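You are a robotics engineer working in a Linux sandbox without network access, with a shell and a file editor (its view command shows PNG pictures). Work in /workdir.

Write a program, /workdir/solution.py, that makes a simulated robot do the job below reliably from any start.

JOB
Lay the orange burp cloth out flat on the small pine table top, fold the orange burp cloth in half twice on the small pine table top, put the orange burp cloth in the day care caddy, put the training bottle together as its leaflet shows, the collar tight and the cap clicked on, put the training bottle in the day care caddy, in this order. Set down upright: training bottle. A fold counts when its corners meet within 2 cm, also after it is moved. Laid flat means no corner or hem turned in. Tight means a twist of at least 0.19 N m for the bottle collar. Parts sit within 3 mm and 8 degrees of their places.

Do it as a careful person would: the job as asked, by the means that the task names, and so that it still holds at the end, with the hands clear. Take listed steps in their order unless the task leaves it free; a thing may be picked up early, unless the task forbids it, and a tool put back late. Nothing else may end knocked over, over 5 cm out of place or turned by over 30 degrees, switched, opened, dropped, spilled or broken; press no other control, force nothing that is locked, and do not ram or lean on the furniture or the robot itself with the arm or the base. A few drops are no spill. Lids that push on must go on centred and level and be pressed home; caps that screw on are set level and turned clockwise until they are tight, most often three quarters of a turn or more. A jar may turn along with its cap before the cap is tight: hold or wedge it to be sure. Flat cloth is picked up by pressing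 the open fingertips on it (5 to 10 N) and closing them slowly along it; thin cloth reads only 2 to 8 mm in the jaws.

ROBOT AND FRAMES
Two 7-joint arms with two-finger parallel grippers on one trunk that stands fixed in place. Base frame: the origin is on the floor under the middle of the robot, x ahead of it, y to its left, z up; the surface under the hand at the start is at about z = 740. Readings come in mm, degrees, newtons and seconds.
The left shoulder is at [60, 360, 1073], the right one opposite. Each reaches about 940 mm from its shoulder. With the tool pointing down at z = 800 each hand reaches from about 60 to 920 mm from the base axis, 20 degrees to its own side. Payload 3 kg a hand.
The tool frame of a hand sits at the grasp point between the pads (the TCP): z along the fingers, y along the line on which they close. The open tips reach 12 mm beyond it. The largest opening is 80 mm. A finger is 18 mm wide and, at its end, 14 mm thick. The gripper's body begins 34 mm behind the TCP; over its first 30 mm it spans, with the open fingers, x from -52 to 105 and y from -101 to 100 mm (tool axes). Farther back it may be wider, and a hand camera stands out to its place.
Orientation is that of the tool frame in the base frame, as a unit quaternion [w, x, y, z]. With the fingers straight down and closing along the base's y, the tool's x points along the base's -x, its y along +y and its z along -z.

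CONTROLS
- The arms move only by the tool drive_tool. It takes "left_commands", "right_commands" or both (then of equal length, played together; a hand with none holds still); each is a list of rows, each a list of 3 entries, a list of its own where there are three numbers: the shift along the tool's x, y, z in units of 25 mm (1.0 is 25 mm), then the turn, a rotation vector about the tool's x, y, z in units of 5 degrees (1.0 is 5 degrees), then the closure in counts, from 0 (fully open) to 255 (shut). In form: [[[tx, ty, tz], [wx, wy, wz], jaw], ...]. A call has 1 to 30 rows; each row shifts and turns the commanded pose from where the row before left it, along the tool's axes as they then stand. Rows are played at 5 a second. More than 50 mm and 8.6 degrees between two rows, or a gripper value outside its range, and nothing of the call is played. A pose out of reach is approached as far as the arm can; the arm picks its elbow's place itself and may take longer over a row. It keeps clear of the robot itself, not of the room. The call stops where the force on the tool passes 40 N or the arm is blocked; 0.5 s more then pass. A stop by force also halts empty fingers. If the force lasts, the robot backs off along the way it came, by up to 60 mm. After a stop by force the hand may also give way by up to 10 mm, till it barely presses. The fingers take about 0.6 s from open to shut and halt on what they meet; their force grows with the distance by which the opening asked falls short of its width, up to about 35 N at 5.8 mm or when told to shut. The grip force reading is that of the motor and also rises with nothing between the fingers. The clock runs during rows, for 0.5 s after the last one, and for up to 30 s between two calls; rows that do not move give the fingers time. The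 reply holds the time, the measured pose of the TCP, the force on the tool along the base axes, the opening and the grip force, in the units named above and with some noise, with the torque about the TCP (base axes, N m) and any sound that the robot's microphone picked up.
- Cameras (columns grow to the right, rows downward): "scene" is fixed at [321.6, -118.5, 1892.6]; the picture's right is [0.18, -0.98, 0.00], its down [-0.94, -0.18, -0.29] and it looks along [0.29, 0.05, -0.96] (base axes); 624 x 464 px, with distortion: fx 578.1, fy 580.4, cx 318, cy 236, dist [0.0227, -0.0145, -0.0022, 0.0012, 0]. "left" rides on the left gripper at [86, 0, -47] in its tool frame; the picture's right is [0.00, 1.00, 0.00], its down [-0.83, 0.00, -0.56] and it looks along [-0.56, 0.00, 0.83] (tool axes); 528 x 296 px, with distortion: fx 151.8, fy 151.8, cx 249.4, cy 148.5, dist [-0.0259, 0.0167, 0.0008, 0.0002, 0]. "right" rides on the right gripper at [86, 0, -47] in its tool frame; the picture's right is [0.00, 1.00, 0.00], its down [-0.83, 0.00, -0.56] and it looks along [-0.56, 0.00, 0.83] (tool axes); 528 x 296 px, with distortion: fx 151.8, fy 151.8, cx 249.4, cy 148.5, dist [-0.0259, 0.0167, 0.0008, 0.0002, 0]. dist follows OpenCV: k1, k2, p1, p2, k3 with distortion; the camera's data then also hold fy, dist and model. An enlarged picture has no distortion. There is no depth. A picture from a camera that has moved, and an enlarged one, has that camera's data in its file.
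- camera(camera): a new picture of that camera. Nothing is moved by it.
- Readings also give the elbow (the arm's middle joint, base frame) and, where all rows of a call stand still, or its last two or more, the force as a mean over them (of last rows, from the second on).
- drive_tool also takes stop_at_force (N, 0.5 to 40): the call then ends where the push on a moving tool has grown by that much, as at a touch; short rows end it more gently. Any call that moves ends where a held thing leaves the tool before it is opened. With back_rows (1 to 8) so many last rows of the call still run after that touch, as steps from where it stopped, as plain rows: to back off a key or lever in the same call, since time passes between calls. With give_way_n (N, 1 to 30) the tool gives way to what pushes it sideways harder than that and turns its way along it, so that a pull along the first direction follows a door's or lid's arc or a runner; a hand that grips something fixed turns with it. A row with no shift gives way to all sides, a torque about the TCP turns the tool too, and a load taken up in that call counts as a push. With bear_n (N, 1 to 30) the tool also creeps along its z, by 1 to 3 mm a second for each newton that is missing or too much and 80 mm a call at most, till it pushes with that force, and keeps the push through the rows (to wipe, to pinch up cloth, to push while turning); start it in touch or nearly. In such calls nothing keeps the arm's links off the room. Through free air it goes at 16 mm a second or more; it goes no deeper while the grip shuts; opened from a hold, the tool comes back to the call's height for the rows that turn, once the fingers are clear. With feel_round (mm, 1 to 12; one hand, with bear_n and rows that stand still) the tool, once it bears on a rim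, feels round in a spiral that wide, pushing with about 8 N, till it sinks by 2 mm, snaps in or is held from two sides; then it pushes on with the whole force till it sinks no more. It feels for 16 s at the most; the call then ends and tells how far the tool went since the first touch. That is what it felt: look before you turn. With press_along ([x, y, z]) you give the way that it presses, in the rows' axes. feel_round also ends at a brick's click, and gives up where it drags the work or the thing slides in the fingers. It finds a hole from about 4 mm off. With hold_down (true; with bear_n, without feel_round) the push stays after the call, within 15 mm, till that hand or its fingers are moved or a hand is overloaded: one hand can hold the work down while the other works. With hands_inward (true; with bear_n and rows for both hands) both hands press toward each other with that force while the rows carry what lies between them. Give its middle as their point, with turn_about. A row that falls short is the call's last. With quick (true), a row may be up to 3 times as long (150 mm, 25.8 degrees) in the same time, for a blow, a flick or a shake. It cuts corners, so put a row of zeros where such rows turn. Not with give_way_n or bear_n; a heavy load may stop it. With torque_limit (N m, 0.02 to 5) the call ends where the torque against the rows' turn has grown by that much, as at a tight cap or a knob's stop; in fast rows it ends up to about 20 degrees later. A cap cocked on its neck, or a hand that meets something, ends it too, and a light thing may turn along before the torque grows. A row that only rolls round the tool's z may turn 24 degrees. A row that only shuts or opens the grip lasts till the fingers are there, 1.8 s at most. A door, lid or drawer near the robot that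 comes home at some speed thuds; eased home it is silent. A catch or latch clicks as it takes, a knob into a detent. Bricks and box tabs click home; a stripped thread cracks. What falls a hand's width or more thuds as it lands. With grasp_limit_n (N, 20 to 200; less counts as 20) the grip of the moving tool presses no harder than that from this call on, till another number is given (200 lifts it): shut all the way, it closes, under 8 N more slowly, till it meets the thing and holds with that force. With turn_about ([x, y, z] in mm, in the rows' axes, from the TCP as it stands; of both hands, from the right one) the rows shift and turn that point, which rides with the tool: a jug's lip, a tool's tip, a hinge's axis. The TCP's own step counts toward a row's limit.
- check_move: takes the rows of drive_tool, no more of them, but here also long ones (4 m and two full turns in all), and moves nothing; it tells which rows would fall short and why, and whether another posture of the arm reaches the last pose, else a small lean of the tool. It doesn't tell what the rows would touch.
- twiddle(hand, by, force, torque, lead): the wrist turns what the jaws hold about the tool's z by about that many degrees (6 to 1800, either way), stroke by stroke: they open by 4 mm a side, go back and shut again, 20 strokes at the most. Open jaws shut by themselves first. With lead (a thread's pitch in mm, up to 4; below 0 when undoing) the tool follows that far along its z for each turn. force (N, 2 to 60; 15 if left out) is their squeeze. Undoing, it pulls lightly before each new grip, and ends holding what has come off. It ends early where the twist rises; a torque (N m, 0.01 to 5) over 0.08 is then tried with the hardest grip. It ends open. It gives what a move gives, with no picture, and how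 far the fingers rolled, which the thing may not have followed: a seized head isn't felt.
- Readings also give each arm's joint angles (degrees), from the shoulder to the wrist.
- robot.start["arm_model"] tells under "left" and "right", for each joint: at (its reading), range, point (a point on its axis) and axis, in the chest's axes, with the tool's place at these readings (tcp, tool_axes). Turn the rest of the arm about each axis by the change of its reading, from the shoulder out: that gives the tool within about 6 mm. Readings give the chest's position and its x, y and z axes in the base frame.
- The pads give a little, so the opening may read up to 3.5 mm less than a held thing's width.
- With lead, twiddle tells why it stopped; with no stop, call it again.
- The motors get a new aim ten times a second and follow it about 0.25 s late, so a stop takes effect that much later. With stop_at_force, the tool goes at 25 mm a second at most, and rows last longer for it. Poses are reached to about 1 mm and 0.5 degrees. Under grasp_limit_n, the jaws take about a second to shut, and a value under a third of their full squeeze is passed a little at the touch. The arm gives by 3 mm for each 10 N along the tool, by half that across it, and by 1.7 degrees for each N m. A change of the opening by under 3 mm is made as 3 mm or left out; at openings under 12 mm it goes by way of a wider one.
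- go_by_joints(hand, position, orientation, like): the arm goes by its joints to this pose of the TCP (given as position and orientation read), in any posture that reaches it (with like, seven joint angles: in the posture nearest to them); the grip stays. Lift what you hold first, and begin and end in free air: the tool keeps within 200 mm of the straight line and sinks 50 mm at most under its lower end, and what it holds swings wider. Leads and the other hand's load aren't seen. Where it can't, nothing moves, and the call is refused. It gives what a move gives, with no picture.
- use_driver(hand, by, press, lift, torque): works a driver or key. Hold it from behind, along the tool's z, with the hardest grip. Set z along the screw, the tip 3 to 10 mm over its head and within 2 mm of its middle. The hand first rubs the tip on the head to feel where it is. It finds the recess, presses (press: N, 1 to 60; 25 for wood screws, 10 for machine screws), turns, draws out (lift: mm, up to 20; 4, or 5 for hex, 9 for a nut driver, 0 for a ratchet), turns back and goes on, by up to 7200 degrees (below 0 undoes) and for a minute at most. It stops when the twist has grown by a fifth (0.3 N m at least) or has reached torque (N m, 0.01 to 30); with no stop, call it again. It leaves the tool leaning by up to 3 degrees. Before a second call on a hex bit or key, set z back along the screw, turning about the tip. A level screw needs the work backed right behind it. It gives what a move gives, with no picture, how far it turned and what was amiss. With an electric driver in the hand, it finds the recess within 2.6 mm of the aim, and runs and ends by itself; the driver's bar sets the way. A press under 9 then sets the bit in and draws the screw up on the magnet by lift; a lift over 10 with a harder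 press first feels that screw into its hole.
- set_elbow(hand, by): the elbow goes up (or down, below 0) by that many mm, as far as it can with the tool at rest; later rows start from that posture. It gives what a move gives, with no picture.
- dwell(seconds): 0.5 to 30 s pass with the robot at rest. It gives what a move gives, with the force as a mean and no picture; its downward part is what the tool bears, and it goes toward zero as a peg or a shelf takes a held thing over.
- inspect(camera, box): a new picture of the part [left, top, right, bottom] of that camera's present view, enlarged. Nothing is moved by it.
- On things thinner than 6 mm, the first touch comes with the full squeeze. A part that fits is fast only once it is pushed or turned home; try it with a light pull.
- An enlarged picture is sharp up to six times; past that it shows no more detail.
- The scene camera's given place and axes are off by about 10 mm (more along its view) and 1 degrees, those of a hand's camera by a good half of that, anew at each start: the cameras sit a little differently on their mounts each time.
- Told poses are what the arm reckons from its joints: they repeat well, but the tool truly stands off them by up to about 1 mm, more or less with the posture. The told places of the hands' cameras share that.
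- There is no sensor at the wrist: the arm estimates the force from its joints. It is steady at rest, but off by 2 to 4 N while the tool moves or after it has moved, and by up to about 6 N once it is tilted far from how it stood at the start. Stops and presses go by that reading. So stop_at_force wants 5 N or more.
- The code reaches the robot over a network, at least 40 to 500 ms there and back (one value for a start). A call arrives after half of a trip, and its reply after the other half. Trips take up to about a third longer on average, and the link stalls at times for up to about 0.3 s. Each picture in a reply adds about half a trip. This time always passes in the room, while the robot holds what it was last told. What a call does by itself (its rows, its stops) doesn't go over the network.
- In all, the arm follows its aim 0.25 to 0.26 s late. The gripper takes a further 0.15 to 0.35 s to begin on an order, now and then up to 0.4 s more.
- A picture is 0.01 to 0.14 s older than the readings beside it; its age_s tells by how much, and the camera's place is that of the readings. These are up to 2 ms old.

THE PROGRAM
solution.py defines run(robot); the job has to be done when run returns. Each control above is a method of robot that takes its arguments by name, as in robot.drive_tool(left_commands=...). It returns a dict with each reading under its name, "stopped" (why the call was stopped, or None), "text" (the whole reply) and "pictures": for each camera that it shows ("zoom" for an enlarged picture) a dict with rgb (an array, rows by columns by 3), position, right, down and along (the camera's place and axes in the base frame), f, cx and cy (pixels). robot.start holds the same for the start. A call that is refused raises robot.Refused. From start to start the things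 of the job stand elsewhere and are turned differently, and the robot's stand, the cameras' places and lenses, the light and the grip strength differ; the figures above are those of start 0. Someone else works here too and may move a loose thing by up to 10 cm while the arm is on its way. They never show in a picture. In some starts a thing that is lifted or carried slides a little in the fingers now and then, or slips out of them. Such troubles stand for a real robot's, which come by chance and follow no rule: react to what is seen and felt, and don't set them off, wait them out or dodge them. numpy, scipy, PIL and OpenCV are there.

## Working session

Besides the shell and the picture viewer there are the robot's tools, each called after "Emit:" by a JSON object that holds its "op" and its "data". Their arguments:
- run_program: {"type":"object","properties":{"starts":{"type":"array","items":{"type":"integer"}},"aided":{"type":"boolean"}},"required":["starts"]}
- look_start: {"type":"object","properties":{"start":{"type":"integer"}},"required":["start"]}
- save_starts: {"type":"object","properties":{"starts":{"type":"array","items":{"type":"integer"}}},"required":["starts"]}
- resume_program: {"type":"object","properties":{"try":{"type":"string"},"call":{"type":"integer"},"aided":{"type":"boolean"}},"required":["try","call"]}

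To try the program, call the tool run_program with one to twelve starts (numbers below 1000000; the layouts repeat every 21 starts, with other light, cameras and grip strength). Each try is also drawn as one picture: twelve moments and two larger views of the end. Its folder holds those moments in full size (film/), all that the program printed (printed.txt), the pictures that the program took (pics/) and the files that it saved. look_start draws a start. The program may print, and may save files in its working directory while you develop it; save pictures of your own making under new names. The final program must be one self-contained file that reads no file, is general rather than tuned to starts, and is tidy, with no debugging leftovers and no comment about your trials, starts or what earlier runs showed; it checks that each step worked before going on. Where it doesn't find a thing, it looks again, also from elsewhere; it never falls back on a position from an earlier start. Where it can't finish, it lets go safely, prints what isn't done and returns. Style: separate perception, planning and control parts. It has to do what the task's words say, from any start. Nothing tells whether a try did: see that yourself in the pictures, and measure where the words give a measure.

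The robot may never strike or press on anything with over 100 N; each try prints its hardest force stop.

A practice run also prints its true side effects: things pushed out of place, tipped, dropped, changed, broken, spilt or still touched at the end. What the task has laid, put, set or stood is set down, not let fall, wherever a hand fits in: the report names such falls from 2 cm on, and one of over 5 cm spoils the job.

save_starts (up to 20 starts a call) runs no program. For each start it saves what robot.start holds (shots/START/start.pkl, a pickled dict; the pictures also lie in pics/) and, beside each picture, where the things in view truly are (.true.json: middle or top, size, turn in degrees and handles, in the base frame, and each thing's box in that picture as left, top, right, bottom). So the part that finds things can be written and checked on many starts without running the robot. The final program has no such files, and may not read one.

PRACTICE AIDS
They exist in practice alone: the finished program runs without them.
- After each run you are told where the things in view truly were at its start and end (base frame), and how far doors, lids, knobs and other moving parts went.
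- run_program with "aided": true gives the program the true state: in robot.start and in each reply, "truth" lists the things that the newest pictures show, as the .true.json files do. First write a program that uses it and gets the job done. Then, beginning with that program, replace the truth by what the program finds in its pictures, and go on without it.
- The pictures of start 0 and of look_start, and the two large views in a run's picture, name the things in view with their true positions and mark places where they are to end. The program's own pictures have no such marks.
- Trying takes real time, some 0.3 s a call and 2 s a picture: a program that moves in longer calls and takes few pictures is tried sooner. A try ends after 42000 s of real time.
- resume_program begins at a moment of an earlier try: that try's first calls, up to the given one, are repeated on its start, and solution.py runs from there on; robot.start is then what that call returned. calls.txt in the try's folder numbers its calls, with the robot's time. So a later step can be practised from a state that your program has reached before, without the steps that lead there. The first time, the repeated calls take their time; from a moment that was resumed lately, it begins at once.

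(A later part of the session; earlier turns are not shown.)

Emit:
{"op": "run_program", "data": {"starts": [333,341,342,343,344,345,346,347,348,349,350,351]}}

```text
start 333: the program ran to its end; ended at 1037 s after 666 calls; force stops 0; side effects: none; picture: runs/174_start333/film.png
truly, at the start (base frame, mm): orange burp cloth middle [413.0, -72.0, 751.0], its own corners [[318.0, -171.0, 741.0], [557.0, -235.0, 745.0], [509.0, 31.0, 741.0], [269.0, 91.0, 742.0]], 60% lying open; small pine table top top [610.0, -82.0, 740.0], turned 90.0 degrees; day caddy top [470.0, -395.0, 744.0], turned -90.0 degrees; training bottle middle [541.0, 211.0, 789.0], turned -7.0 degrees; name band middle [765.0, 264.0, 749.0], turned -86.0 degrees; handle ring middle [308.0, 289.0, 757.0], turned 73.0 degrees; air vent middle [415.0, 147.0, 751.0], turned 150.0 degrees; bottle nipple middle [642.0, 163.0, 758.0], turned -101.0 degrees; bottle collar middle [315.0, 158.0, 752.0], turned -32.0 degrees; travel cap middle [793.0, 166.0, 761.0], turned 102.0 degrees; bottle leaflet middle [794.0, -157.0, 873.0], turned -96.0 degrees; chocolate chip blondie middle [510.0, 483.0, 754.0], turned -93.0 degrees; day care caddy middle [470.0, -395.0, 770.0], turned -90.0 degrees; lemon bar middle [400.0, 483.0, 754.0], turned -89.0 degrees; raspberry bar middle [510.0, 558.0, 754.0], turned -91.0 degrees; small baking sheet middle [455.0, 520.0, 746.0], turned -90.0 degrees
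truly, at the end (base frame, mm): orange burp cloth middle [477.0, -396.0, 746.0], its own corners [[385.0, -334.0, 745.0], [384.0, -337.0, 745.0], [388.0, -337.0, 747.0], [386.0, -329.0, 746.0]], 28% lying open; small pine table top top [610.0, -82.0, 740.0], turned 90.0 degrees; day caddy top [470.0, -395.0, 744.0], turned -90.0 degrees; training bottle middle [346.0, -397.0, 793.0], turned -102.0 degrees; name band middle [347.0, -397.0, 758.0], turned 161.0 degrees; handle ring middle [346.0, -397.0, 839.0], turned -1.0 degrees; air vent middle [346.0, -397.0, 843.0], turned 60.0 degrees; bottle nipple middle [346.0, -397.0, 863.0], turned -178.0 degrees; bottle collar middle [346.0, -397.0, 842.0], turned 99.0 degrees; travel cap middle [346.0, -397.0, 869.0], turned 56.0 degrees; lemon bar middle [400.0, 483.0, 754.0], turned -89.0 degrees; day care caddy middle [470.0, -395.0, 770.0], turned -90.0 degrees; chocolate chip blondie middle [510.0, 483.0, 754.0], turned -93.0 degrees; small baking sheet middle [455.0, 520.0, 746.0], turned -90.0 degrees; fudge brownie middle [400.0, 558.0, 754.0], turned -87.0 degrees; bottle leaflet middle [794.0, -157.0, 873.0], turned -96.0 degrees
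truly, parts that move: brown pizza box inner wall turns from 90 (shut) to 0 (open) degrees: -0 at the start, -0 to -0 on the way, -0 at the end
The job is done.

start 341: the program ran to its end; ended at 952 s after 597 calls; force stops 0; side effects: none; picture: runs/174_start341/film.png
truly, at the start (base frame, mm): orange burp cloth middle [485.0, -97.0, 751.0], its own corners [[389.0, -194.0, 741.0], [624.0, -265.0, 746.0], [583.0, 4.0, 741.0], [345.0, 69.0, 742.0]], 61% lying open; small pine table top top [610.0, -82.0, 740.0], turned 90.0 degrees; day caddy top [470.0, -395.0, 744.0], turned -90.0 degrees; training bottle middle [489.0, 293.0, 789.0], turned 127.0 degrees; name band middle [617.0, 69.0, 749.0], turned -101.0 degrees; handle ring middle [346.0, 198.0, 757.0], turned -93.0 degrees; air vent middle [348.0, 321.0, 751.0], turned 83.0 degrees; bottle nipple middle [476.0, 174.0, 758.0], turned 34.0 degrees; bottle collar middle [698.0, 290.0, 752.0], turned -43.0 degrees; travel cap middle [695.0, 205.0, 761.0], turned -86.0 degrees; chocolate chip blondie middle [510.0, 483.0, 754.0], turned -93.0 degrees; day care caddy middle [470.0, -395.0, 770.0], turned -90.0 degrees; lemon bar middle [400.0, 483.0, 754.0], turned -89.0 degrees; bottle leaflet middle [849.0, 17.0, 873.0], turned -88.0 degrees; small baking sheet middle [455.0, 520.0, 746.0], turned -90.0 degrees; raspberry bar middle [510.0, 558.0, 754.0], turned -91.0 degrees
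truly, at the end (base frame, mm): orange burp cloth middle [478.0, -396.0, 747.0], its own corners [[389.0, -333.0, 745.0], [387.0, -336.0, 745.0], [384.0, -344.0, 747.0], [382.0, -339.0, 747.0]], 28% lying open; small pine table top top [610.0, -82.0, 740.0], turned 90.0 degrees; day caddy top [470.0, -395.0, 744.0], turned -90.0 degrees; training bottle middle [346.0, -399.0, 793.0], turned -154.0 degrees; name band middle [346.0, -399.0, 758.0], turned 11.0 degrees; handle ring middle [346.0, -399.0, 839.0], turned 3.0 degrees; bottle nipple middle [346.0, -398.0, 863.0], turned 128.0 degrees; bottle collar middle [346.0, -399.0, 842.0], turned 31.0 degrees; travel cap middle [346.0, -399.0, 870.0], turned 94.0 degrees; lemon bar middle [400.0, 483.0, 754.0], turned -89.0 degrees; day care caddy middle [470.0, -395.0, 770.0], turned -90.0 degrees; chocolate chip blondie middle [510.0, 483.0, 754.0], turned -93.0 degrees; small baking sheet middle [455.0, 520.0, 746.0], turned -90.0 degrees; fudge brownie middle [400.0, 558.0, 754.0], turned -87.0 degrees; raspberry bar middle [510.0, 558.0, 754.0], turned -91.0 degrees
The job is done.

start 342: the program ran to its end; ended at 836 s after 523 calls; force stops 0; side effects: none; picture: runs/174_start342/film.png
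truly, at the start (base frame, mm): orange burp cloth middle [548.0, -111.0, 751.0], its own corners [[453.0, -210.0, 741.0], [689.0, -277.0, 746.0], [645.0, -9.0, 741.0], [406.0, 54.0, 742.0]], 60% lying open; small pine table top top [710.0, -82.0, 740.0], turned 90.0 degrees; day caddy top [570.0, -395.0, 744.0], turned -90.0 degrees; training bottle middle [638.0, 298.0, 789.0], turned 152.0 degrees; name band middle [759.0, 211.0, 749.0], turned 62.0 degrees; handle ring middle [455.0, 172.0, 757.0], turned 56.0 degrees; air vent middle [477.0, 317.0, 751.0], turned 66.0 degrees; bottle nipple middle [637.0, 177.0, 758.0], turned 46.0 degrees; bottle collar middle [741.0, 377.0, 752.0], turned 99.0 degrees; travel cap middle [741.0, 84.0, 761.0], turned -97.0 degrees; day care caddy middle [570.0, -395.0, 770.0], turned -90.0 degrees; chocolate chip blondie middle [610.0, 483.0, 754.0], turned -93.0 degrees; lemon bar middle [500.0, 483.0, 754.0], turned -89.0 degrees
truly, at the end (base frame, mm): orange burp cloth middle [577.0, -398.0, 747.0], its own corners [[487.0, -334.0, 745.0], [486.0, -335.0, 745.0], [490.0, -337.0, 748.0], [486.0, -331.0, 747.0]], 27% lying open; small pine table top top [710.0, -82.0, 740.0], turned 90.0 degrees; day caddy top [570.0, -395.0, 744.0], turned -90.0 degrees; training bottle middle [445.0, -398.0, 793.0], turned 42.0 degrees; name band middle [445.0, -398.0, 758.0], turned -71.0 degrees; handle ring middle [445.0, -398.0, 839.0], turned -3.0 degrees; bottle nipple middle [445.0, -399.0, 863.0], turned -49.0 degrees; bottle collar middle [445.0, -398.0, 842.0], turned -23.0 degrees; travel cap middle [445.0, -398.0, 870.0], turned -148.0 degrees; day care caddy middle [570.0, -395.0, 770.0], turned -90.0 degrees; lemon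 bar middle [500.0, 483.0, 754.0], turned -89.0 degrees; fudge brownie middle [500.0, 558.0, 754.0], turned -87.0 degrees; small baking sheet middle [555.0, 520.0, 746.0], turned -90.0 degrees; chocolate chip blondie middle [610.0, 483.0, 754.0], turned -93.0 degrees; raspberry bar middle [610.0, 558.0, 754.0], turned -91.0 degrees
The job is done.

start 343: the program ran to its end; ended at 982 s after 579 calls; force stops 0; side effects: none; picture: runs/174_start343/film.png
truly, at the start (base frame, mm): orange burp cloth middle [543.0, -96.0, 751.0], its own corners [[462.0, -207.0, 741.0], [704.0, -242.0, 746.0], [626.0, 17.0, 741.0], [382.0, 50.0, 742.0]], 60% lying open; small pine table top top [710.0, -82.0, 740.0], turned 90.0 degrees; day caddy top [570.0, -395.0, 744.0], turned -90.0 degrees; training bottle middle [619.0, 233.0, 789.0], turned -97.0 degrees; name band middle [771.0, 39.0, 749.0], turned 101.0 degrees; handle ring middle [464.0, 280.0, 757.0], turned 34.0 degrees; air vent middle [587.0, 312.0, 751.0], turned -27.0 degrees; bottle nipple middle [442.0, 156.0, 758.0], turned -13.0 degrees; bottle collar middle [780.0, 288.0, 752.0], turned -25.0 degrees; travel cap middle [682.0, 316.0, 761.0], turned 10.0 degrees; chocolate chip blondie middle [610.0, 483.0, 754.0], turned -93.0 degrees; lemon bar middle [500.0, 483.0, 754.0], turned -89.0 degrees; small baking sheet middle [555.0, 520.0, 746.0], turned -90.0 degrees; day care caddy middle [570.0, -395.0, 770.0], turned -90.0 degrees; raspberry bar middle [610.0, 558.0, 754.0], turned -91.0 degrees; bottle leaflet middle [941.0, -113.0, 873.0], turned -92.0 degrees
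truly, at the end (base frame, mm): orange burp cloth middle [582.0, -397.0, 746.0], its own corners [[489.0, -335.0, 746.0], [489.0, -335.0, 745.0], [497.0, -335.0, 747.0], [493.0, -329.0, 746.0]], 27% lying open; small pine table top top [710.0, -82.0, 740.0], turned 90.0 degrees; day caddy top [570.0, -395.0, 744.0], turned -90.0 degrees; training bottle middle [543.0, -5.0, 789.0], turned -143.0 degrees; name band middle [544.0, -5.0, 754.0], turned 6.0 degrees; handle ring middle [544.0, -5.0, 835.0], turned 60.0 degrees; bottle nipple middle [544.0, -5.0, 859.0], turned -48.0 degrees; bottle collar middle [543.0, -5.0, 838.0], turned -5.0 degrees; travel cap middle [543.0, -5.0, 865.0], turned -10.0 degrees; day care caddy middle [570.0, -395.0, 770.0], turned -90.0 degrees; lemon bar middle [500.0, 483.0, 754.0], turned -89.0 degrees; fudge brownie middle [500.0, 558.0, 754.0], turned -87.0 degrees; small baking sheet middle [555.0, 520.0, 746.0], turned -90.0 degrees; chocolate chip blondie middle [610.0, 483.0, 754.0], turned -93.0 degrees; raspberry bar middle [610.0, 558.0, 754.0], turned -91.0 degrees
Stopped: the cap does not sit right on the bottle.
Not done: put the bottle together; put the bottle in the caddy.

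start 344: the program ran to its end; ended at 1148 s after 651 calls; force stops 0; side effects: none; picture: runs/174_start344/film.png
truly, at the start (base frame, mm): orange burp cloth middle [720.0, -158.0, 751.0], its own corners [[638.0, -267.0, 741.0], [879.0, -307.0, 746.0], [805.0, -46.0, 741.0], [561.0, -9.0, 742.0]], 60% lying open; small pine table top top [810.0, -132.0, 740.0], turned 90.0 degrees; day caddy top [670.0, -445.0, 744.0], turned -90.0 degrees; training bottle middle [792.0, 252.0, 789.0], turned -177.0 degrees; name band middle [716.0, 109.0, 749.0], turned 138.0 degrees; handle ring middle [508.0, 159.0, 757.0], turned -93.0 degrees; air vent middle [553.0, 281.0, 751.0], turned 30.0 degrees; bottle nipple middle [613.0, 128.0, 758.0], turned 6.0 degrees; bottle collar middle [646.0, 211.0, 752.0], turned -45.0 degrees; travel cap middle [815.0, 132.0, 761.0], turned 134.0 degrees; day care caddy middle [670.0, -445.0, 770.0], turned -90.0 degrees; lemon bar middle [600.0, 433.0, 754.0], turned -89.0 degrees; chocolate chip blondie middle [710.0, 433.0, 754.0], turned -93.0 degrees
truly, at the end (base frame, mm): orange burp cloth middle [680.0, -443.0, 746.0], its own corners [[585.0, -382.0, 746.0], [586.0, -382.0, 745.0], [592.0, -389.0, 748.0], [587.0, -382.0, 747.0]], 27% lying open; small pine table top top [810.0, -132.0, 740.0], turned 90.0 degrees; day caddy top [670.0, -445.0, 744.0], turned -90.0 degrees; training bottle middle [544.0, -448.0, 793.0], turned 77.0 degrees; name band middle [545.0, -448.0, 758.0], turned -43.0 degrees; handle ring middle [545.0, -448.0, 839.0], turned 178.0 degrees; bottle nipple middle [544.0, -449.0, 863.0], turned -53.0 degrees; bottle collar middle [544.0, -448.0, 842.0], turned -157.0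 degrees; travel cap middle [544.0, -448.0, 870.0], turned 101.0 degrees; day care caddy middle [670.0, -445.0, 770.0], turned -90.0 degrees; lemon bar middle [600.0, 433.0, 754.0], turned -89.0 degrees; fudge brownie middle [600.0, 508.0, 754.0], turned -87.0 degrees; small baking sheet middle [655.0, 470.0, 746.0], turned -90.0 degrees
truly, parts that move: brown pizza box inner wall turns from 90 (shut) to 0 (open) degrees: -0 at the start, -0 to -0 on the way, -0 at the end
The job is done.

start 345: the program ran to its end; ended at 1037 s after 570 calls; force stops 0; side effects: none; picture: runs/174_start345/film.png
truly, at the start (base frame, mm): orange burp cloth middle [661.0, -59.0, 751.0], its own corners [[574.0, -165.0, 741.0], [816.0, -212.0, 746.0], [749.0, 51.0, 741.0], [506.0, 93.0, 742.0]], 60% lying open; small pine table top top [760.0, -33.0, 740.0], turned 90.0 degrees; day caddy top [620.0, -345.0, 744.0], turned -90.0 degrees; training bottle middle [651.0, 219.0, 789.0], turned -147.0 degrees; name band middle [780.0, 233.0, 749.0], turned 75.0 degrees; handle ring middle [484.0, 297.0, 757.0], turned 98.0 degrees; air vent middle [543.0, 183.0, 751.0], turned 139.0 degrees; bottle nipple middle [569.0, 342.0, 758.0], turned -83.0 degrees; bottle collar middle [667.0, 343.0, 752.0], turned -113.0 degrees; travel cap middle [862.0, 368.0, 761.0], turned 97.0 degrees; lemon bar middle [550.0, 532.0, 754.0], turned -89.0 degrees; day care caddy middle [620.0, -345.0, 770.0], turned -90.0 degrees; chocolate chip blondie middle [660.0, 532.0, 754.0], turned -93.0 degrees; small baking sheet middle [605.0, 570.0, 746.0], turned -90.0 degrees
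truly, at the end (base frame, mm): orange burp cloth middle [628.0, -343.0, 747.0], its own corners [[533.0, -288.0, 746.0], [533.0, -288.0, 745.0], [536.0, -289.0, 748.0], [531.0, -283.0, 747.0]], 27% lying open; small pine table top top [760.0, -33.0, 740.0], turned 90.0 degrees; day caddy top [620.0, -345.0, 744.0], turned -90.0 degrees; training bottle middle [495.0, -350.0, 793.0], turned 87.0 degrees; name band middle [495.0, -350.0, 758.0], turned -44.0 degrees; handle ring middle [495.0, -349.0, 839.0], turned 0.0 degrees; air vent middle [495.0, -350.0, 843.0], turned 13.0 degrees; bottle collar middle [495.0, -350.0, 842.0], turned 105.0 degrees; travel cap middle [495.0, -350.0, 870.0], turned 95.0 degrees; day care caddy middle [620.0, -345.0, 770.0], turned -90.0 degrees; lemon bar middle [550.0, 532.0, 754.0], turned -89.0 degrees; fudge brownie middle [550.0, 608.0, 754.0], turned -87.0 degrees; small baking sheet middle [605.0, 570.0, 746.0], turned -90.0 degrees
The job is done.

start 346: the program ran to its end; ended at 969 s after 574 calls; force stops 0; side effects: none; picture: runs/174_start346/film.png
truly, at the start (base frame, mm): orange burp cloth middle [418.0, -59.0, 751.0], its own corners [[327.0, -161.0, 741.0], [565.0, -220.0, 746.0], [512.0, 46.0, 741.0], [271.0, 100.0, 742.0]], 60% lying open; small pine table top top [610.0, -82.0, 740.0], turned 90.0 degrees; day caddy top [470.0, -395.0, 744.0], turned -90.0 degrees; training bottle middle [430.0, 147.0, 789.0], turned 98.0 degrees; name band middle [563.0, 224.0, 749.0], turned 32.0 degrees; handle ring middle [330.0, 217.0, 757.0], turned 99.0 degrees; air vent middle [554.0, 313.0, 751.0], turned 22.0 degrees; bottle nipple middle [655.0, 74.0, 758.0], turned 28.0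 degrees; bottle collar middle [427.0, 264.0, 752.0], turned -31.0 degrees; travel cap middle [800.0, 190.0, 761.0], turned 80.0 degrees; chocolate chip blondie middle [510.0, 483.0, 754.0], turned -93.0 degrees; day care caddy middle [470.0, -395.0, 770.0], turned -90.0 degrees; lemon bar middle [400.0, 483.0, 754.0], turned -89.0 degrees; small baking sheet middle [455.0, 520.0, 746.0], turned -90.0 degrees; raspberry bar middle [510.0, 558.0, 754.0], turned -91.0 degrees; bottle leaflet middle [827.0, -102.0, 873.0], turned -87.0 degrees
truly, at the end (base frame, mm): orange burp cloth middle [481.0, -399.0, 747.0], its own corners [[389.0, -334.0, 745.0], [388.0, -340.0, 745.0], [394.0, -337.0, 747.0], [393.0, -329.0, 746.0]], 26% lying open; small pine table top top [610.0, -82.0, 740.0], turned 90.0 degrees; day caddy top [470.0, -395.0, 744.0], turned -90.0 degrees; training bottle middle [346.0, -399.0, 793.0], turned -6.0 degrees; name band middle [347.0, -399.0, 758.0], turned -55.0 degrees; handle ring middle [346.0, -398.0, 839.0], turned -2.0 degrees; bottle nipple middle [347.0, -399.0, 863.0], turned -68.0 degrees; bottle collar middle [346.0, -399.0, 842.0], turned -155.0 degrees; travel cap middle [346.0, -399.0, 870.0], turned 24.0 degrees; lemon bar middle [400.0, 483.0, 754.0], turned -89.0 degrees; day care caddy middle [470.0, -395.0, 770.0], turned -90.0 degrees; chocolate chip blondie middle [510.0, 483.0, 754.0], turned -93.0 degrees; small baking sheet middle [455.0, 520.0, 746.0], turned -90.0 degrees; fudge brownie middle [400.0, 558.0, 754.0], turned -87.0 degrees; raspberry bar middle [510.0, 558.0, 754.0], turned -91.0 degrees; bottle leaflet middle [827.0, -102.0, 873.0], turned -87.0 degrees
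truly, parts that move: brown pizza box inner wall turns from 90 (shut) to 0 (open) degrees: -0 at the start, -0 to -0 on the way, -0 at the end
The job is done.

start 347: the program ran to its end; ended at 357 s after 227 calls; force stops 0; side effects: none; picture: runs/174_start347/film.png
truly, at the start (base frame, mm): orange burp cloth middle [462.0, -102.0, 751.0], its own corners [[378.0, -211.0, 741.0], [620.0, -252.0, 746.0], [548.0, 9.0, 741.0], [304.0, 48.0, 742.0]], 61% lying open; small pine table top top [610.0, -82.0, 740.0], turned 90.0 degrees; day caddy top [470.0, -395.0, 744.0], turned -90.0 degrees; training bottle middle [324.0, 375.0, 789.0], turned -84.0 degrees; name band middle [615.0, 84.0, 749.0], turned -51.0 degrees; handle ring middle [320.0, 225.0, 757.0], turned 69.0 degrees; air vent middle [414.0, 267.0, 751.0], turned 94.0 degrees; bottle nipple middle [486.0, 169.0, 758.0], turned -80.0 degrees; bottle collar middle [490.0, 271.0, 752.0], turned 68.0 degrees; travel cap middle [630.0, 255.0, 761.0], turned -151.0 degrees; bottle leaflet middle [813.0, -128.0, 873.0], turned -88.0 degrees; chocolate chip blondie middle [510.0, 483.0, 754.0], turned -93.0 degrees; day care caddy middle [470.0, -395.0, 770.0], turned -90.0 degrees; lemon bar middle [400.0, 483.0, 754.0], turned -89.0 degrees; small baking sheet middle [455.0, 520.0, 746.0], turned -90.0 degrees; raspberry bar middle [510.0, 558.0, 754.0], turned -91.0 degrees
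truly, at the end (base frame, mm): orange burp cloth middle [554.0, -60.0, 744.0], its own corners [[583.0, -129.0, 741.0], [586.0, -127.0, 741.0], [648.0, -127.0, 745.0], [685.0, -124.0, 742.0]], 33% lying open; small pine table top top [610.0, -82.0, 740.0], turned 90.0 degrees; day caddy top [470.0, -395.0, 744.0], turned -90.0 degrees; training bottle middle [324.0, 375.0, 789.0], turned -84.0 degrees; name band middle [735.0, 240.0, 749.0], turned -145.0 degrees; handle ring middle [320.0, 225.0, 757.0], turned 69.0 degrees; air vent middle [414.0, 267.0, 751.0], turned 94.0 degrees; bottle nipple middle [486.0, 169.0, 758.0], turned -80.0 degrees; bottle collar middle [490.0, 271.0, 752.0], turned 68.0 degrees; travel cap middle [630.0, 255.0, 761.0], turned -151.0 degrees; day care caddy middle [470.0, -395.0, 770.0], turned -90.0 degrees; lemon bar middle [400.0, 483.0, 754.0], turned -89.0 degrees; chocolate chip blondie middle [510.0, 483.0, 754.0], turned -93.0 degrees; small baking sheet middle [455.0, 520.0, 746.0], turned -90.0 degrees; fudge brownie middle [400.0, 558.0, 754.0], turned -87.0 degrees; raspberry bar middle [510.0, 558.0, 754.0], turned -91.0 degrees
Stopped: the corners of the fold do not meet.
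Not done: fold the cloth in half twice; put the cloth in the caddy; put the bottle together; put the bottle in the caddy.

start 348: the program ran to its end; ended at 1019 s after 666 calls; force stops 0; side effects: none; picture: runs/174_start348/film.png
truly, at the start (base frame, mm): orange burp cloth middle [585.0, -121.0, 751.0], its own corners [[493.0, -222.0, 741.0], [731.0, -282.0, 746.0], [679.0, -16.0, 741.0], [439.0, 41.0, 742.0]], 61% lying open; small pine table top top [710.0, -132.0, 740.0], turned 90.0 degrees; day caddy top [570.0, -445.0, 744.0], turned -90.0 degrees; training bottle middle [559.0, 125.0, 789.0], turned -122.0 degrees; name band middle [785.0, 65.0, 749.0], turned -173.0 degrees; handle ring middle [436.0, 135.0, 757.0], turned 164.0 degrees; air vent middle [631.0, 283.0, 751.0], turned -68.0 degrees; bottle nipple middle [504.0, 237.0, 758.0], turned 50.0 degrees; bottle collar middle [869.0, 213.0, 752.0], turned -157.0 degrees; travel cap middle [679.0, 85.0, 761.0], turned 44.0 degrees; chocolate chip blondie middle [610.0, 433.0, 754.0], turned -93.0 degrees; lemon bar middle [500.0, 433.0, 754.0], turned -89.0 degrees; day care caddy middle [570.0, -445.0, 770.0], turned -90.0 degrees; small baking sheet middle [555.0, 470.0, 746.0], turned -90.0 degrees; raspberry bar middle [610.0, 508.0, 754.0], turned -91.0 degrees; fudge brownie middle [500.0, 508.0, 754.0], turned -87.0 degrees
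truly, at the end (base frame, mm): orange burp cloth middle [581.0, -445.0, 747.0], its own corners [[487.0, -382.0, 745.0], [485.0, -393.0, 745.0], [492.0, -392.0, 748.0], [491.0, -377.0, 747.0]], 26% lying open; small pine table top top [710.0, -132.0, 740.0], turned 90.0 degrees; day caddy top [570.0, -445.0, 744.0], turned -90.0 degrees; training bottle middle [445.0, -446.0, 793.0], turned -41.0 degrees; name band middle [446.0, -446.0, 758.0], turned -125.0 degrees; handle ring middle [445.0, -446.0, 839.0], turned -179.0 degrees; bottle collar middle [445.0, -446.0, 842.0], turned -134.0 degrees; travel cap middle [445.0, -446.0, 870.0], turned -16.0 degrees; lemon bar middle [500.0, 433.0, 754.0], turned -89.0 degrees; day care caddy middle [570.0, -445.0, 770.0], turned -90.0 degrees; fudge brownie middle [500.0, 508.0, 754.0], turned -87.0 degrees; small baking sheet middle [555.0, 470.0, 746.0], turned -90.0 degrees; chocolate chip blondie middle [610.0, 433.0, 754.0], turned -93.0 degrees; raspberry bar middle [610.0, 508.0, 754.0], turned -91.0 degrees
The job is done.

start 349: the program ran to its end; ended at 918 s after 583 calls; force stops 0; side effects: none; picture: runs/174_start349/film.png
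truly, at the start (base frame, mm): orange burp cloth middle [556.0, -44.0, 751.0], its own corners [[452.0, -134.0, 744.0], [684.0, -219.0, 746.0], [661.0, 51.0, 741.0], [428.0, 133.0, 742.0]], 60% lying open; small pine table top top [710.0, -33.0, 740.0], turned 90.0 degrees; day caddy top [570.0, -345.0, 744.0], turned -90.0 degrees; training bottle middle [569.0, 264.0, 789.0], turned -131.0 degrees; name band middle [652.0, 155.0, 749.0], turned -127.0 degrees; handle ring middle [458.0, 305.0, 757.0], turned -78.0 degrees; air vent middle [766.0, 267.0, 751.0], turned -74.0 degrees; bottle nipple middle [493.0, 175.0, 758.0], turned -95.0 degrees; bottle collar middle [600.0, 368.0, 752.0], turned 12.0 degrees; travel cap middle [763.0, 344.0, 761.0], turned -23.0 degrees; day care caddy middle [570.0, -345.0, 770.0], turned -90.0 degrees
truly, at the end (base frame, mm): orange burp cloth middle [582.0, -345.0, 747.0], its own corners [[489.0, -289.0, 745.0], [488.0, -294.0, 745.0], [490.0, -290.0, 748.0], [487.0, -282.0, 748.0]], 27% lying open; small pine table top top [710.0, -33.0, 740.0], turned 90.0 degrees; day caddy top [570.0, -345.0, 744.0], turned -90.0 degrees; training bottle middle [445.0, -346.0, 793.0], turned 112.0 degrees; name band middle [444.0, -346.0, 758.0], turned 14.0 degrees; handle ring middle [444.0, -346.0, 839.0], turned 174.0 degrees; bottle nipple middle [445.0, -347.0, 863.0], turned 150.0 degrees; bottle collar middle [445.0, -346.0, 842.0], turned 95.0 degrees; travel cap middle [445.0, -346.0, 869.0], turned -89.0 degrees; day care caddy middle [570.0, -345.0, 770.0], turned -90.0 degrees; lemon bar middle [500.0, 532.0, 754.0], turned -89.0 degrees; fudge brownie middle [500.0, 608.0, 754.0], turned -87.0 degrees; chocolate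 chip blondie middle [610.0, 532.0, 754.0], turned -93.0 degrees; small baking sheet middle [555.0, 570.0, 746.0], turned -90.0 degrees
The job is done.

start 350: the program ran to its end; ended at 846 s after 549 calls; force stops 0; side effects: none; picture: runs/174_start350/film.png
truly, at the start (base frame, mm): orange burp cloth middle [629.0, -56.0, 751.0], its own corners [[536.0, -158.0, 741.0], [773.0, -219.0, 746.0], [724.0, 48.0, 741.0], [485.0, 107.0, 742.0]], 61% lying open; small pine table top top [710.0, -82.0, 740.0], turned 90.0 degrees; day caddy top [570.0, -395.0, 744.0], turned -90.0 degrees; training bottle middle [846.0, 275.0, 789.0], turned 49.0 degrees; name band middle [564.0, 142.0, 749.0], turned 95.0 degrees; handle ring middle [457.0, 260.0, 757.0], turned -81.0 degrees; air vent middle [542.0, 219.0, 751.0], turned -109.0 degrees; bottle nipple middle [411.0, 132.0, 758.0], turned -76.0 degrees; bottle collar middle [728.0, 118.0, 752.0], turned 86.0 degrees; travel cap middle [735.0, 286.0, 761.0], turned 0.0 degrees; lemon bar middle [500.0, 483.0, 754.0], turned -89.0 degrees; chocolate chip blondie middle [610.0, 483.0, 754.0], turned -93.0 degrees; day care caddy middle [570.0, -395.0, 770.0], turned -90.0 degrees; small baking sheet middle [555.0, 520.0, 746.0], turned -90.0 degrees; bottle leaflet middle [881.0, -146.0, 873.0], turned -92.0 degrees; fudge brownie middle [500.0, 558.0, 754.0], turned -87.0 degrees
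truly, at the end (base frame, mm): orange burp cloth middle [578.0, -395.0, 746.0], its own corners [[485.0, -332.0, 745.0], [483.0, -336.0, 745.0], [489.0, -342.0, 748.0], [481.0, -340.0, 747.0]], 27% lying open; small pine table top top [710.0, -82.0, 740.0], turned 90.0 degrees; day caddy top [570.0, -395.0, 744.0], turned -90.0 degrees; training bottle middle [444.0, -395.0, 793.0], turned -55.0 degrees; name band middle [444.0, -395.0, 758.0], turned -2.0 degrees; handle ring middle [444.0, -395.0, 839.0], turned 178.0 degrees; air vent middle [444.0, -395.0, 843.0], turned 128.0 degrees; bottle nipple middle [445.0, -395.0, 863.0], turned -176.0 degrees; bottle collar middle [444.0, -395.0, 842.0], turned 35.0 degrees; travel cap middle [444.0, -395.0, 870.0], turned -51.0 degrees; day care caddy middle [570.0, -395.0, 770.0], turned -90.0 degrees; lemon bar middle [500.0, 483.0, 754.0], turned -89.0 degrees; fudge brownie middle [500.0, 558.0, 754.0], turned -87.0 degrees; small baking sheet middle [555.0, 520.0, 746.0], turned -90.0 degrees; chocolate chip blondie middle [610.0, 483.0, 754.0], turned -93.0 degrees; raspberry bar middle [610.0, 558.0, 754.0], turned -91.0 degrees
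The job is done.

start 351: the program ran to its end; ended at 413 s after 216 calls; force stops 0; side effects: none; picture: runs/174_start351/film.png
truly, at the start (base frame, mm): orange burp cloth middle [606.0, -102.0, 751.0], its own corners [[505.0, -196.0, 741.0], [737.0, -275.0, 746.0], [709.0, -6.0, 741.0], [475.0, 71.0, 742.0]], 59% lying open; small pine table top top [760.0, -82.0, 740.0], turned 90.0 degrees; day caddy top [620.0, -395.0, 744.0], turned -90.0 degrees; training bottle middle [621.0, 231.0, 789.0], turned 8.0 degrees; name band middle [774.0, 111.0, 749.0], turned 20.0 degrees; handle ring middle [487.0, 285.0, 757.0], turned -90.0 degrees; air vent middle [473.0, 146.0, 751.0], turned 128.0 degrees; bottle nipple middle [608.0, 148.0, 758.0], turned 151.0 degrees; bottle collar middle [636.0, 323.0, 752.0], turned -114.0 degrees; travel cap middle [807.0, 231.0, 761.0], turned -62.0 degrees; day care caddy middle [620.0, -395.0, 770.0], turned -90.0 degrees; lemon bar middle [550.0, 483.0, 754.0], turned -89.0 degrees; chocolate chip blondie middle [660.0, 483.0, 754.0], turned -93.0 degrees; small baking sheet middle [605.0, 520.0, 746.0], turned -90.0 degrees
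truly, at the end (base frame, mm): orange burp cloth middle [571.0, -64.0, 742.0], its own corners [[452.0, -251.0, 741.0], [688.0, -255.0, 741.0], [686.0, 122.0, 741.0], [444.0, 120.0, 741.0]], 88% lying open; small pine table top top [760.0, -82.0, 740.0], turned 90.0 degrees; day caddy top [620.0, -395.0, 744.0], turned -90.0 degrees; training bottle middle [734.0, 301.0, 789.0], turned 6.0 degrees; name band middle [774.0, 111.0, 749.0], turned 20.0 degrees; handle ring middle [487.0, 285.0, 757.0], turned -90.0 degrees; air vent middle [454.0, 171.0, 751.0], turned 130.0 degrees; bottle nipple middle [604.0, 170.0, 758.0], turned 153.0 degrees; bottle collar middle [636.0, 323.0, 752.0], turned -114.0 degrees; travel cap middle [807.0, 231.0, 761.0], turned -62.0 degrees; day care caddy middle [620.0, -395.0, 770.0], turned -90.0 degrees; lemon bar middle [550.0, 483.0, 754.0], turned -89.0 degrees; fudge brownie middle [550.0, 558.0, 754.0], turned -87.0 degrees; small baking sheet middle [605.0, 520.0, 746.0], turned -90.0 degrees; chocolate chip blondie middle [660.0, 483.0, 754.0], turned -93.0 degrees
Stopped: something slipped out of a hand.
Not done: fold the cloth in half twice; put the cloth in the caddy; put the bottle together; put the bottle in the caddy.
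```

View /workdir/runs/174_start347/film.png

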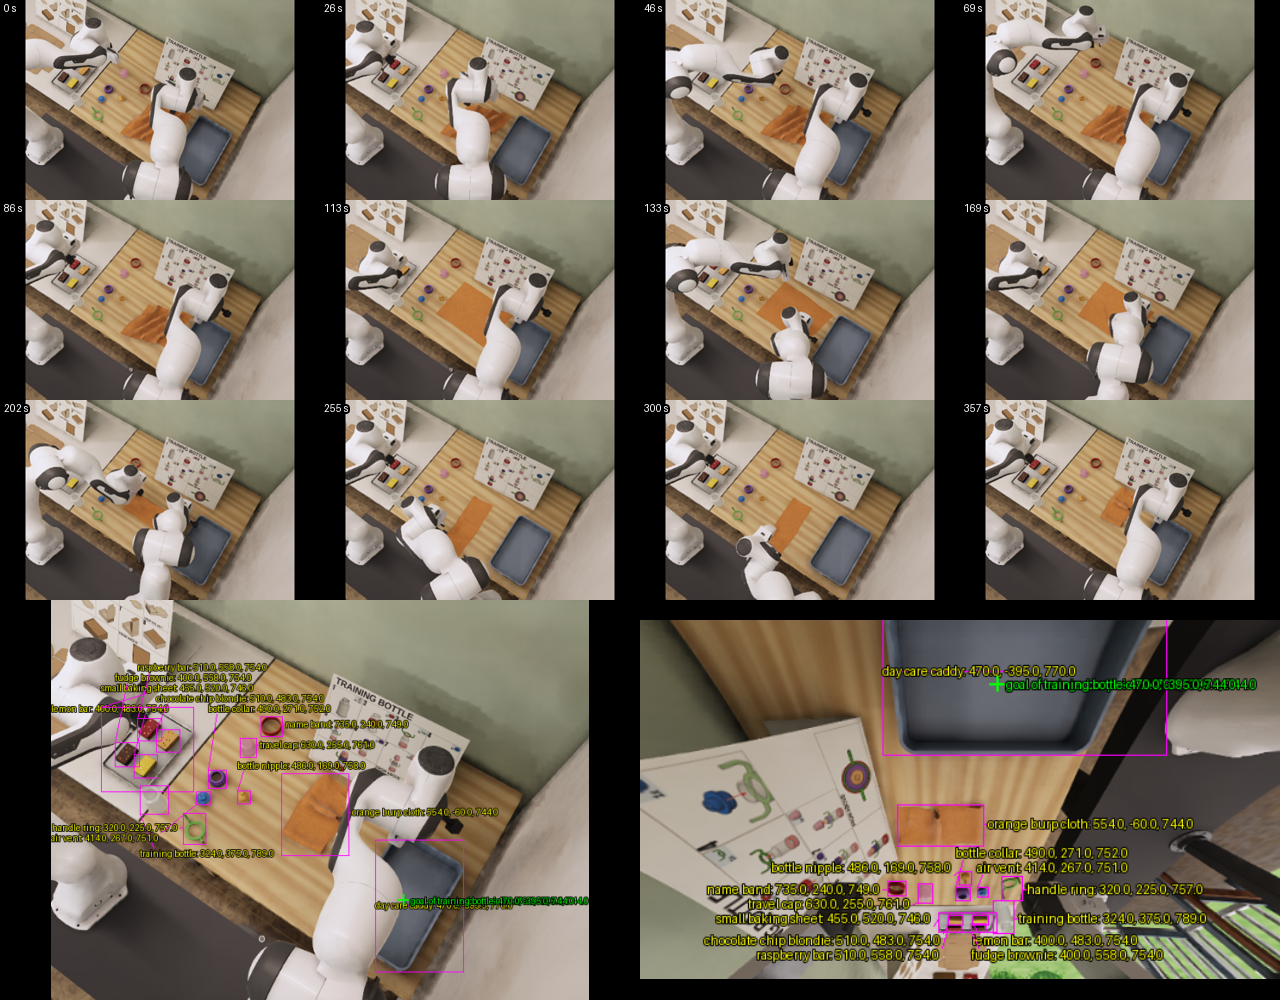

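View /workdir/runs/174_start351/film.png

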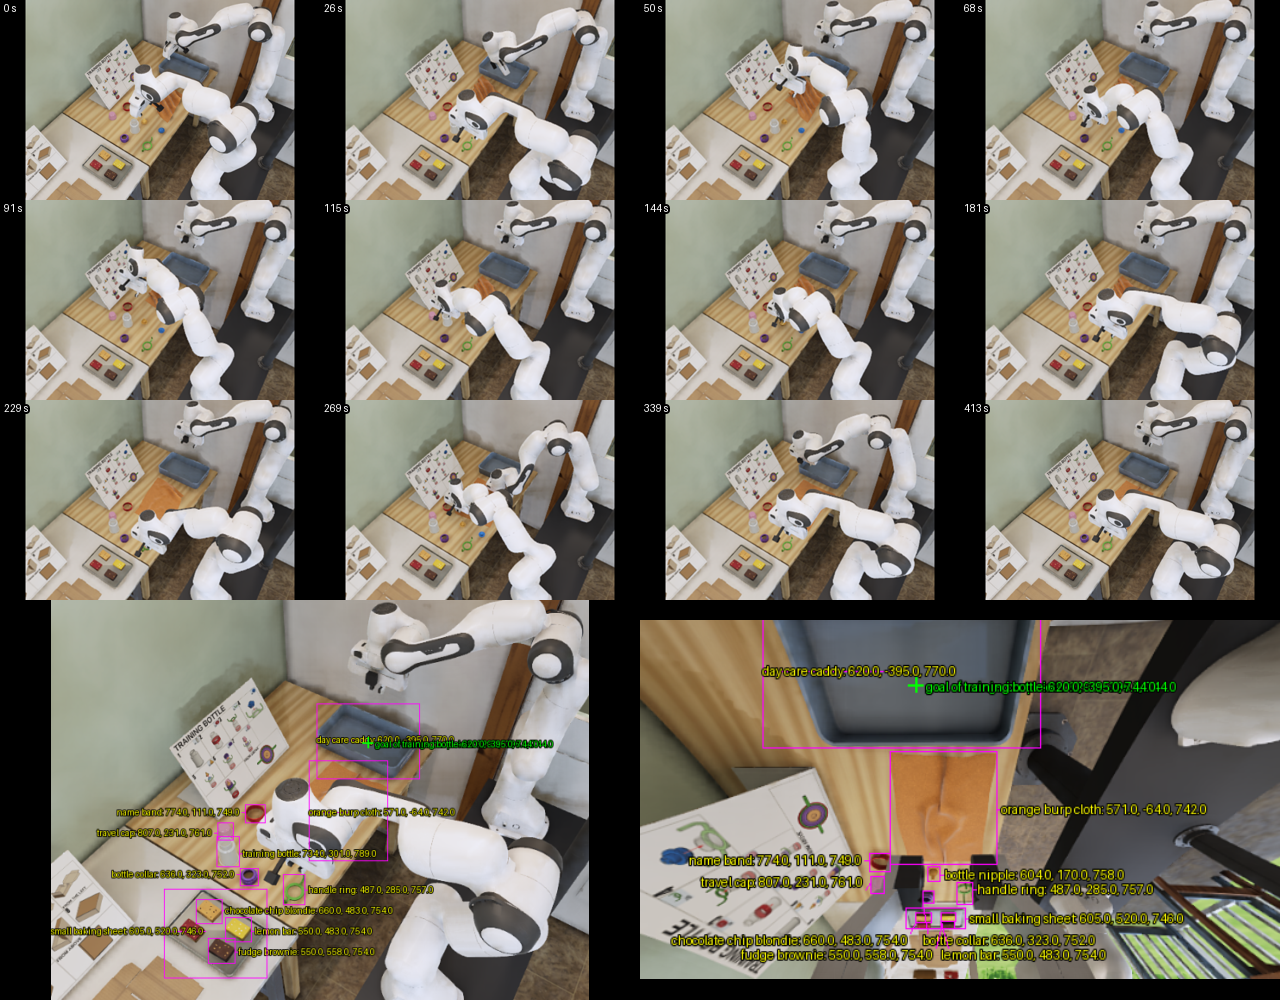

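```bash
cd /workdir; tail -32 runs/174_start351/calls.txt | cut -c1-200; echo; tail -40 runs/174_start347/calls.txt | cut -c1-200
```

```text
185 346.7 s drive_tool
186 350.8 s drive_tool
187 352.4 s drive_tool
188 354.3 s drive_tool
189 357.1 s drive_tool
190 358.8 s drive_tool
191 359.4 s camera
192 360.2 s camera
193 362.2 s drive_tool
194 364.0 s drive_tool
195 366.9 s drive_tool
196 370.0 s drive_tool
197 371.7 s drive_tool
198 381.6 s drive_tool
199 383.5 s drive_tool
200 385.4 s drive_tool
201 387.2 s drive_tool
202 387.8 s camera
203 388.6 s camera
204 390.5 s drive_tool
205 391.7 s drive_tool
206 393.6 s drive_tool
207 395.1 s drive_tool
208 397.8 s drive_tool
209 400.5 s drive_tool
210 402.3 s drive_tool
211 403.5 s drive_tool
212 405.2 s drive_tool
213 406.6 s drive_tool
214 409.3 s drive_tool
215 410.9 s drive_tool
216 412.5 s drive_tool

188 301.1 s go_by_joints
189 303.0 s drive_tool
190 303.9 s drive_tool
191 304.2 s inspect
192 305.8 s drive_tool
193 307.0 s drive_tool
194 307.2 s inspect
195 309.1 s drive_tool
196 310.2 s drive_tool
197 310.4 s check_move
198 311.3 s drive_tool
199 311.5 s check_move
200 312.5 s drive_tool
201 312.7 s check_move
202 314.4 s drive_tool
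203 318.0 s drive_tool
204 320.9 s drive_tool
205 327.0 s drive_tool
206 328.5 s drive_tool
207 330.7 s drive_tool
208 331.8 s drive_tool
209 333.1 s drive_tool
210 334.7 s drive_tool
211 336.3 s go_by_joints
212 337.8 s drive_tool
213 338.7 s drive_tool
214 338.9 s inspect
215 340.0 s drive_tool
216 343.8 s drive_tool
217 345.4 s drive_tool
218 345.6 s camera
219 346.2 s inspect
220 347.4 s drive_tool
221 348.3 s drive_tool
222 349.4 s drive_tool
223 350.3 s drive_tool
224 351.3 s drive_tool
225 354.8 s drive_tool
226 356.2 s go_by_joints
227 357.1 s drive_tool
```

```bash
cd /workdir; ls runs/174_start347/ runs/174_start347/film; ls runs/174_start347/pics | tail -14; ls runs/174_start351/pics | tail -12; ls runs/174_start343/pics | tail -24; cat src/90_run.py; cat dev/q.py; cat dev/cl.py; cat dev/whole.py
```

```text
runs/174_start347/:
calls.txt
film
film.png
pics
printed.txt
solution.py

runs/174_start347/film:
00_0s.png
01_26s.png
02_46s.png
03_69s.png
04_86s.png
05_113s.png
06_133s.png
07_169s.png
08_202s.png
09_255s.png
10_300s.png
11_357s.png
205_zoom.json
205_zoom.png
210_zoom.json
210_zoom.png
226_zoom.json
226_zoom.png
229_zoom.json
229_zoom.png
251_zoom.json
251_zoom.png
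255_right.json
255_right.png
256_zoom.json
256_zoom.png
205_right.json
205_right.png
222_zoom.json
222_zoom.png
230_left.json
230_left.png
231_right.json
231_right.png
242_left.json
242_left.png
243_right.json
243_right.png
549_zoom.json
549_zoom.png
564_zoom.json
564_zoom.png
567_zoom.json
567_zoom.png
570_zoom.json
570_zoom.png
585_zoom.json
585_zoom.png
590_zoom.json
590_zoom.png
593_zoom.json
593_zoom.png
596_zoom.json
596_zoom.png
600_zoom.json
600_zoom.png
603_zoom.json
603_zoom.png
611_zoom.json
611_zoom.png
629_zoom.json
629_zoom.png


# ======================================================================================
# The job
# ======================================================================================

STEPS = ("lay the cloth out flat", "fold the cloth in half twice", "put the cloth in the caddy",
         "put the bottle together", "put the bottle in the caddy")


def do_job(station, done):
    """Does the steps in their order and adds each one to done once it has been seen to have worked."""
    station.survey()
    cloth, bottle = ClothWork(station), BottleWork(station)
    bottle.clear_cloth_zone()
    for step, action in zip(STEPS, (cloth.lay_flat, cloth.fold, cloth.pack, bottle.assemble, bottle.pack)):
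        action()
        done.append(step)
    station.rest(LEFT, RIGHT)


def run(robot):
    station, done = Station(robot), []
    try:
        do_job(station, done)
    except (Trouble, robot.Refused) as trouble:
        with suppress(robot.Refused):
            station.let_go()
        print(f"Stopped: {trouble}.")
    left = [step for step in STEPS if step not in done]
    print("Not done: " + "; ".join(left) + "." if left else "The job is done.")
import sys,json
a=sys.argv[1:]; json.dump([dict(run=a[i],tag=a[i+1],do=a[i+2]) for i in range(0,len(a),3)],open('/workdir/dev/queue.json','w'))
"""resume experiments on the cloth"""
from wrap import *
import wrap
from PIL import Image
def run(robot):
    q=pop(); st=resume(robot,q['run'],q['tag']); c=ClothWork(st); R=wrap.R; a=st.arms; P=[]
    def pic(cam='right',box=(130,110,400,296)):
        P.append(Image.fromarray(R.inspect(camera=cam,box=list(box))['pictures']['zoom']['rgb'])); res(len(P),a.pose(RIGHT)[:3],a.opening(RIGHT),a.readings['right_grasp_force'],cloth_truth())
    def sc(hf=130):
        snap(None,hf); P.append(Image.fromarray(R.last['pictures']['zoom']['rgb']))
    try: exec(q['do'],dict(globals(),st=st,c=c,a=a,R=R,pic=pic,sc=sc,P=P))
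    finally:
        if P:
            W=Image.new('RGB',(1800,340*((len(P)+2)//3)))
            for i,im in enumerate(P): im.thumbnail((600,338)); W.paste(im,(i%3*600,i//3*340))
            W.save('/workdir/view/%s.png'%q['run'][-3:])
from wrap import *
import wrap
def keeping(cls,name,tag):
    fn=getattr(cls,name)
    def w(s,*a,**k):
        r=fn(s,*a,**k); keep(s.station,tag if not a else a[0].name.split()[-1]); return r
    setattr(cls,name,w)
def hooks():
    for c,n,t in((BottleWork,'clear_cloth_zone','cleared'),(ClothWork,'lay_flat','flat'),(ClothWork,'fold_once','fold1'),(ClothWork,'fold_again','fold2'),(ClothWork,'pack','packed'),(BottleWork,'fit',''),(BottleWork,'assemble','assembled')): keeping(c,n,t)
def run(robot):
    R=setup(robot); hooks(); K.run(R)
```

```bash
cd /workdir; cat src/20_control.py
```

```text
# ======================================================================================
# Control
# ======================================================================================

class Arms:
    """Drives the hands through poses and keeps the latest readings."""

    ROWS_PER_CALL = 30

    def __init__(self, robot):
        self.robot = robot
        self.readings = dict(robot.start)
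        self.asked_opening = {LEFT: FULL_OPENING, RIGHT: FULL_OPENING}

    def pose(self, hand):
        return pose_from_reading(hand, self.readings[hand + "_position"], self.readings[hand + "_orientation"])

    def opening(self, hand):
        return self.readings[hand + "_width"]

    @staticmethod
    def command(shift, turn, opening):
        return [(np.asarray(shift) / 25).tolist(), (np.asarray(turn) / 5).tolist(),
                float(np.clip(255 * (1 - opening / FULL_OPENING), 0, 255))]

    def drive(self, steps, **options):
        """Plays steps, hand -> [(shift, turn, opening)] in the tool's axes; returns why it stopped, or None."""
        for first in range(0, len(next(iter(steps.values()))), self.ROWS_PER_CALL):
            commands = {}
            for hand, rows in steps.items():
                rows = rows[first:first + self.ROWS_PER_CALL]
                commands[hand + "_commands"] = [self.command(*row) for row in rows]
                self.asked_opening[hand] = rows[-1][2]
            self.readings.update(self.robot.drive_tool(**commands, **options))
            if "left the tool" in (self.readings["stopped"] or ""):
                raise Dropped("something slipped out of a hand")
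            if self.readings["stopped"]:
                return self.readings["stopped"]
        return None

    def steps_along(self, hand, track, openings=None):
        track = [self.pose(hand), *track]
        axes = [tool_axes(p) for p in track]
        return [(axes[i].T @ (track[i + 1][:3] - track[i][:3]),
                 Rotation.from_matrix(axes[i].T @ axes[i + 1]).as_rotvec(degrees=True),
                 self.asked_opening[hand] if openings is None else openings[i])
                for i in range(len(track) - 1)]

    def can_follow(self, hand, track):
        track = track[::-(1 + (len(track) - 1) // self.ROWS_PER_CALL)][::-1]
        rows = [self.command(*step) for step in self.steps_along(hand, track)]
        return "fall short" not in self.robot.check_move(**{hand + "_commands": rows})["text"]

    def follow(self, tracks, openings=None, **options):
        """Plays one row for each pose of the tracks, hand -> [pose]."""
        return self.drive({hand: self.steps_along(hand, track, openings) for hand, track in tracks.items()}, **options)

    def try_move(self, ways, step=40.0, turn=8.0, rest=0, **options):
        """Moves the hands together along straight lines through their waypoints, hand -> [pose]."""
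        tracks = {hand: [self.pose(hand)] for hand in ways}
        for goals in zip(*ways.values()):
            changes = [goal - track[-1] for goal, track in zip(goals, tracks.values())]
            count = int(np.ceil(max(max(np.linalg.norm(c[:3]) / step, (abs(c[3]) + np.hypot(*c[4:])) / turn, 1)
                                    for c in changes)))
            for change, track in zip(changes, tracks.values()):
                track.extend([track[-1] + change * i / count for i in range(1, count + 1)])
        return self.follow({hand: track[1:] + track[-1:] * rest for hand, track in tracks.items()}, **options)

    def is_at(self, goals, tolerance):
        misses = [self.pose(hand) - goal for hand, goal in goals.items()]
        return all(np.linalg.norm(miss[:3]) < tolerance and np.linalg.norm(miss[3:]) < tolerance + 1 for miss in misses)

    def move_together(self, goals, step=40.0, tolerance=3.0, **options):
        """Moves the hands straight to their goals, hand -> pose; raises Trouble if they stay well short of them."""
        for attempt in range(3):
            damping = 0.4 if attempt and self.is_at(goals, 4.0) else 0.0
            ways = {hand: [goal + damping * (self.pose(hand) - goal)] for hand, goal in goals.items()}
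            stopped = self.try_move(ways, step, **options)
            if self.is_at(goals, tolerance) or (stopped and "reach" not in stopped):
                break
        if not self.is_at(goals, 4.0):
            raise Trouble(f"a hand did not get where it was sent ({stopped or 'out of reach'})")

    def move(self, hand, goal, step=40.0, **options):
        self.move_together({hand: goal}, step, **options)

    def take_posture(self, hand, readings, like):
        """Goes to the pose of these readings in the posture nearest to like, if the arm can."""
        with suppress(self.robot.Refused):
            self.readings.update(self.robot.go_by_joints(hand=hand, position=readings[hand + "_position"],
                                                         orientation=readings[hand + "_orientation"], like=like))

    def straighten(self, hand, twist=-5.0):
        """Undoes, high in the air, the twist that the upper arm gathers and that swings the elbow out."""
        angles = self.readings[hand + "_joint angles"]
        if self.pose(hand)[2] > 930 and abs(angles[2] - twist) > 8:
            self.take_posture(hand, self.readings, twisted_posture(self.robot.start["arm_model"][hand], angles, twist))

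    def hold(self, hands, rows, **options):
        """Rows that stand still, e.g. to let a press build up."""
        return self.drive({h: [((0, 0, 0), (0, 0, 0), self.asked_opening[h])] * rows for h in hands}, **options)

    def set_opening(self, hands, opening, rows=1, **options):
        return self.drive({h: [((0, 0, 0), (0, 0, 0), opening)] * rows for h in hands}, **options)
```

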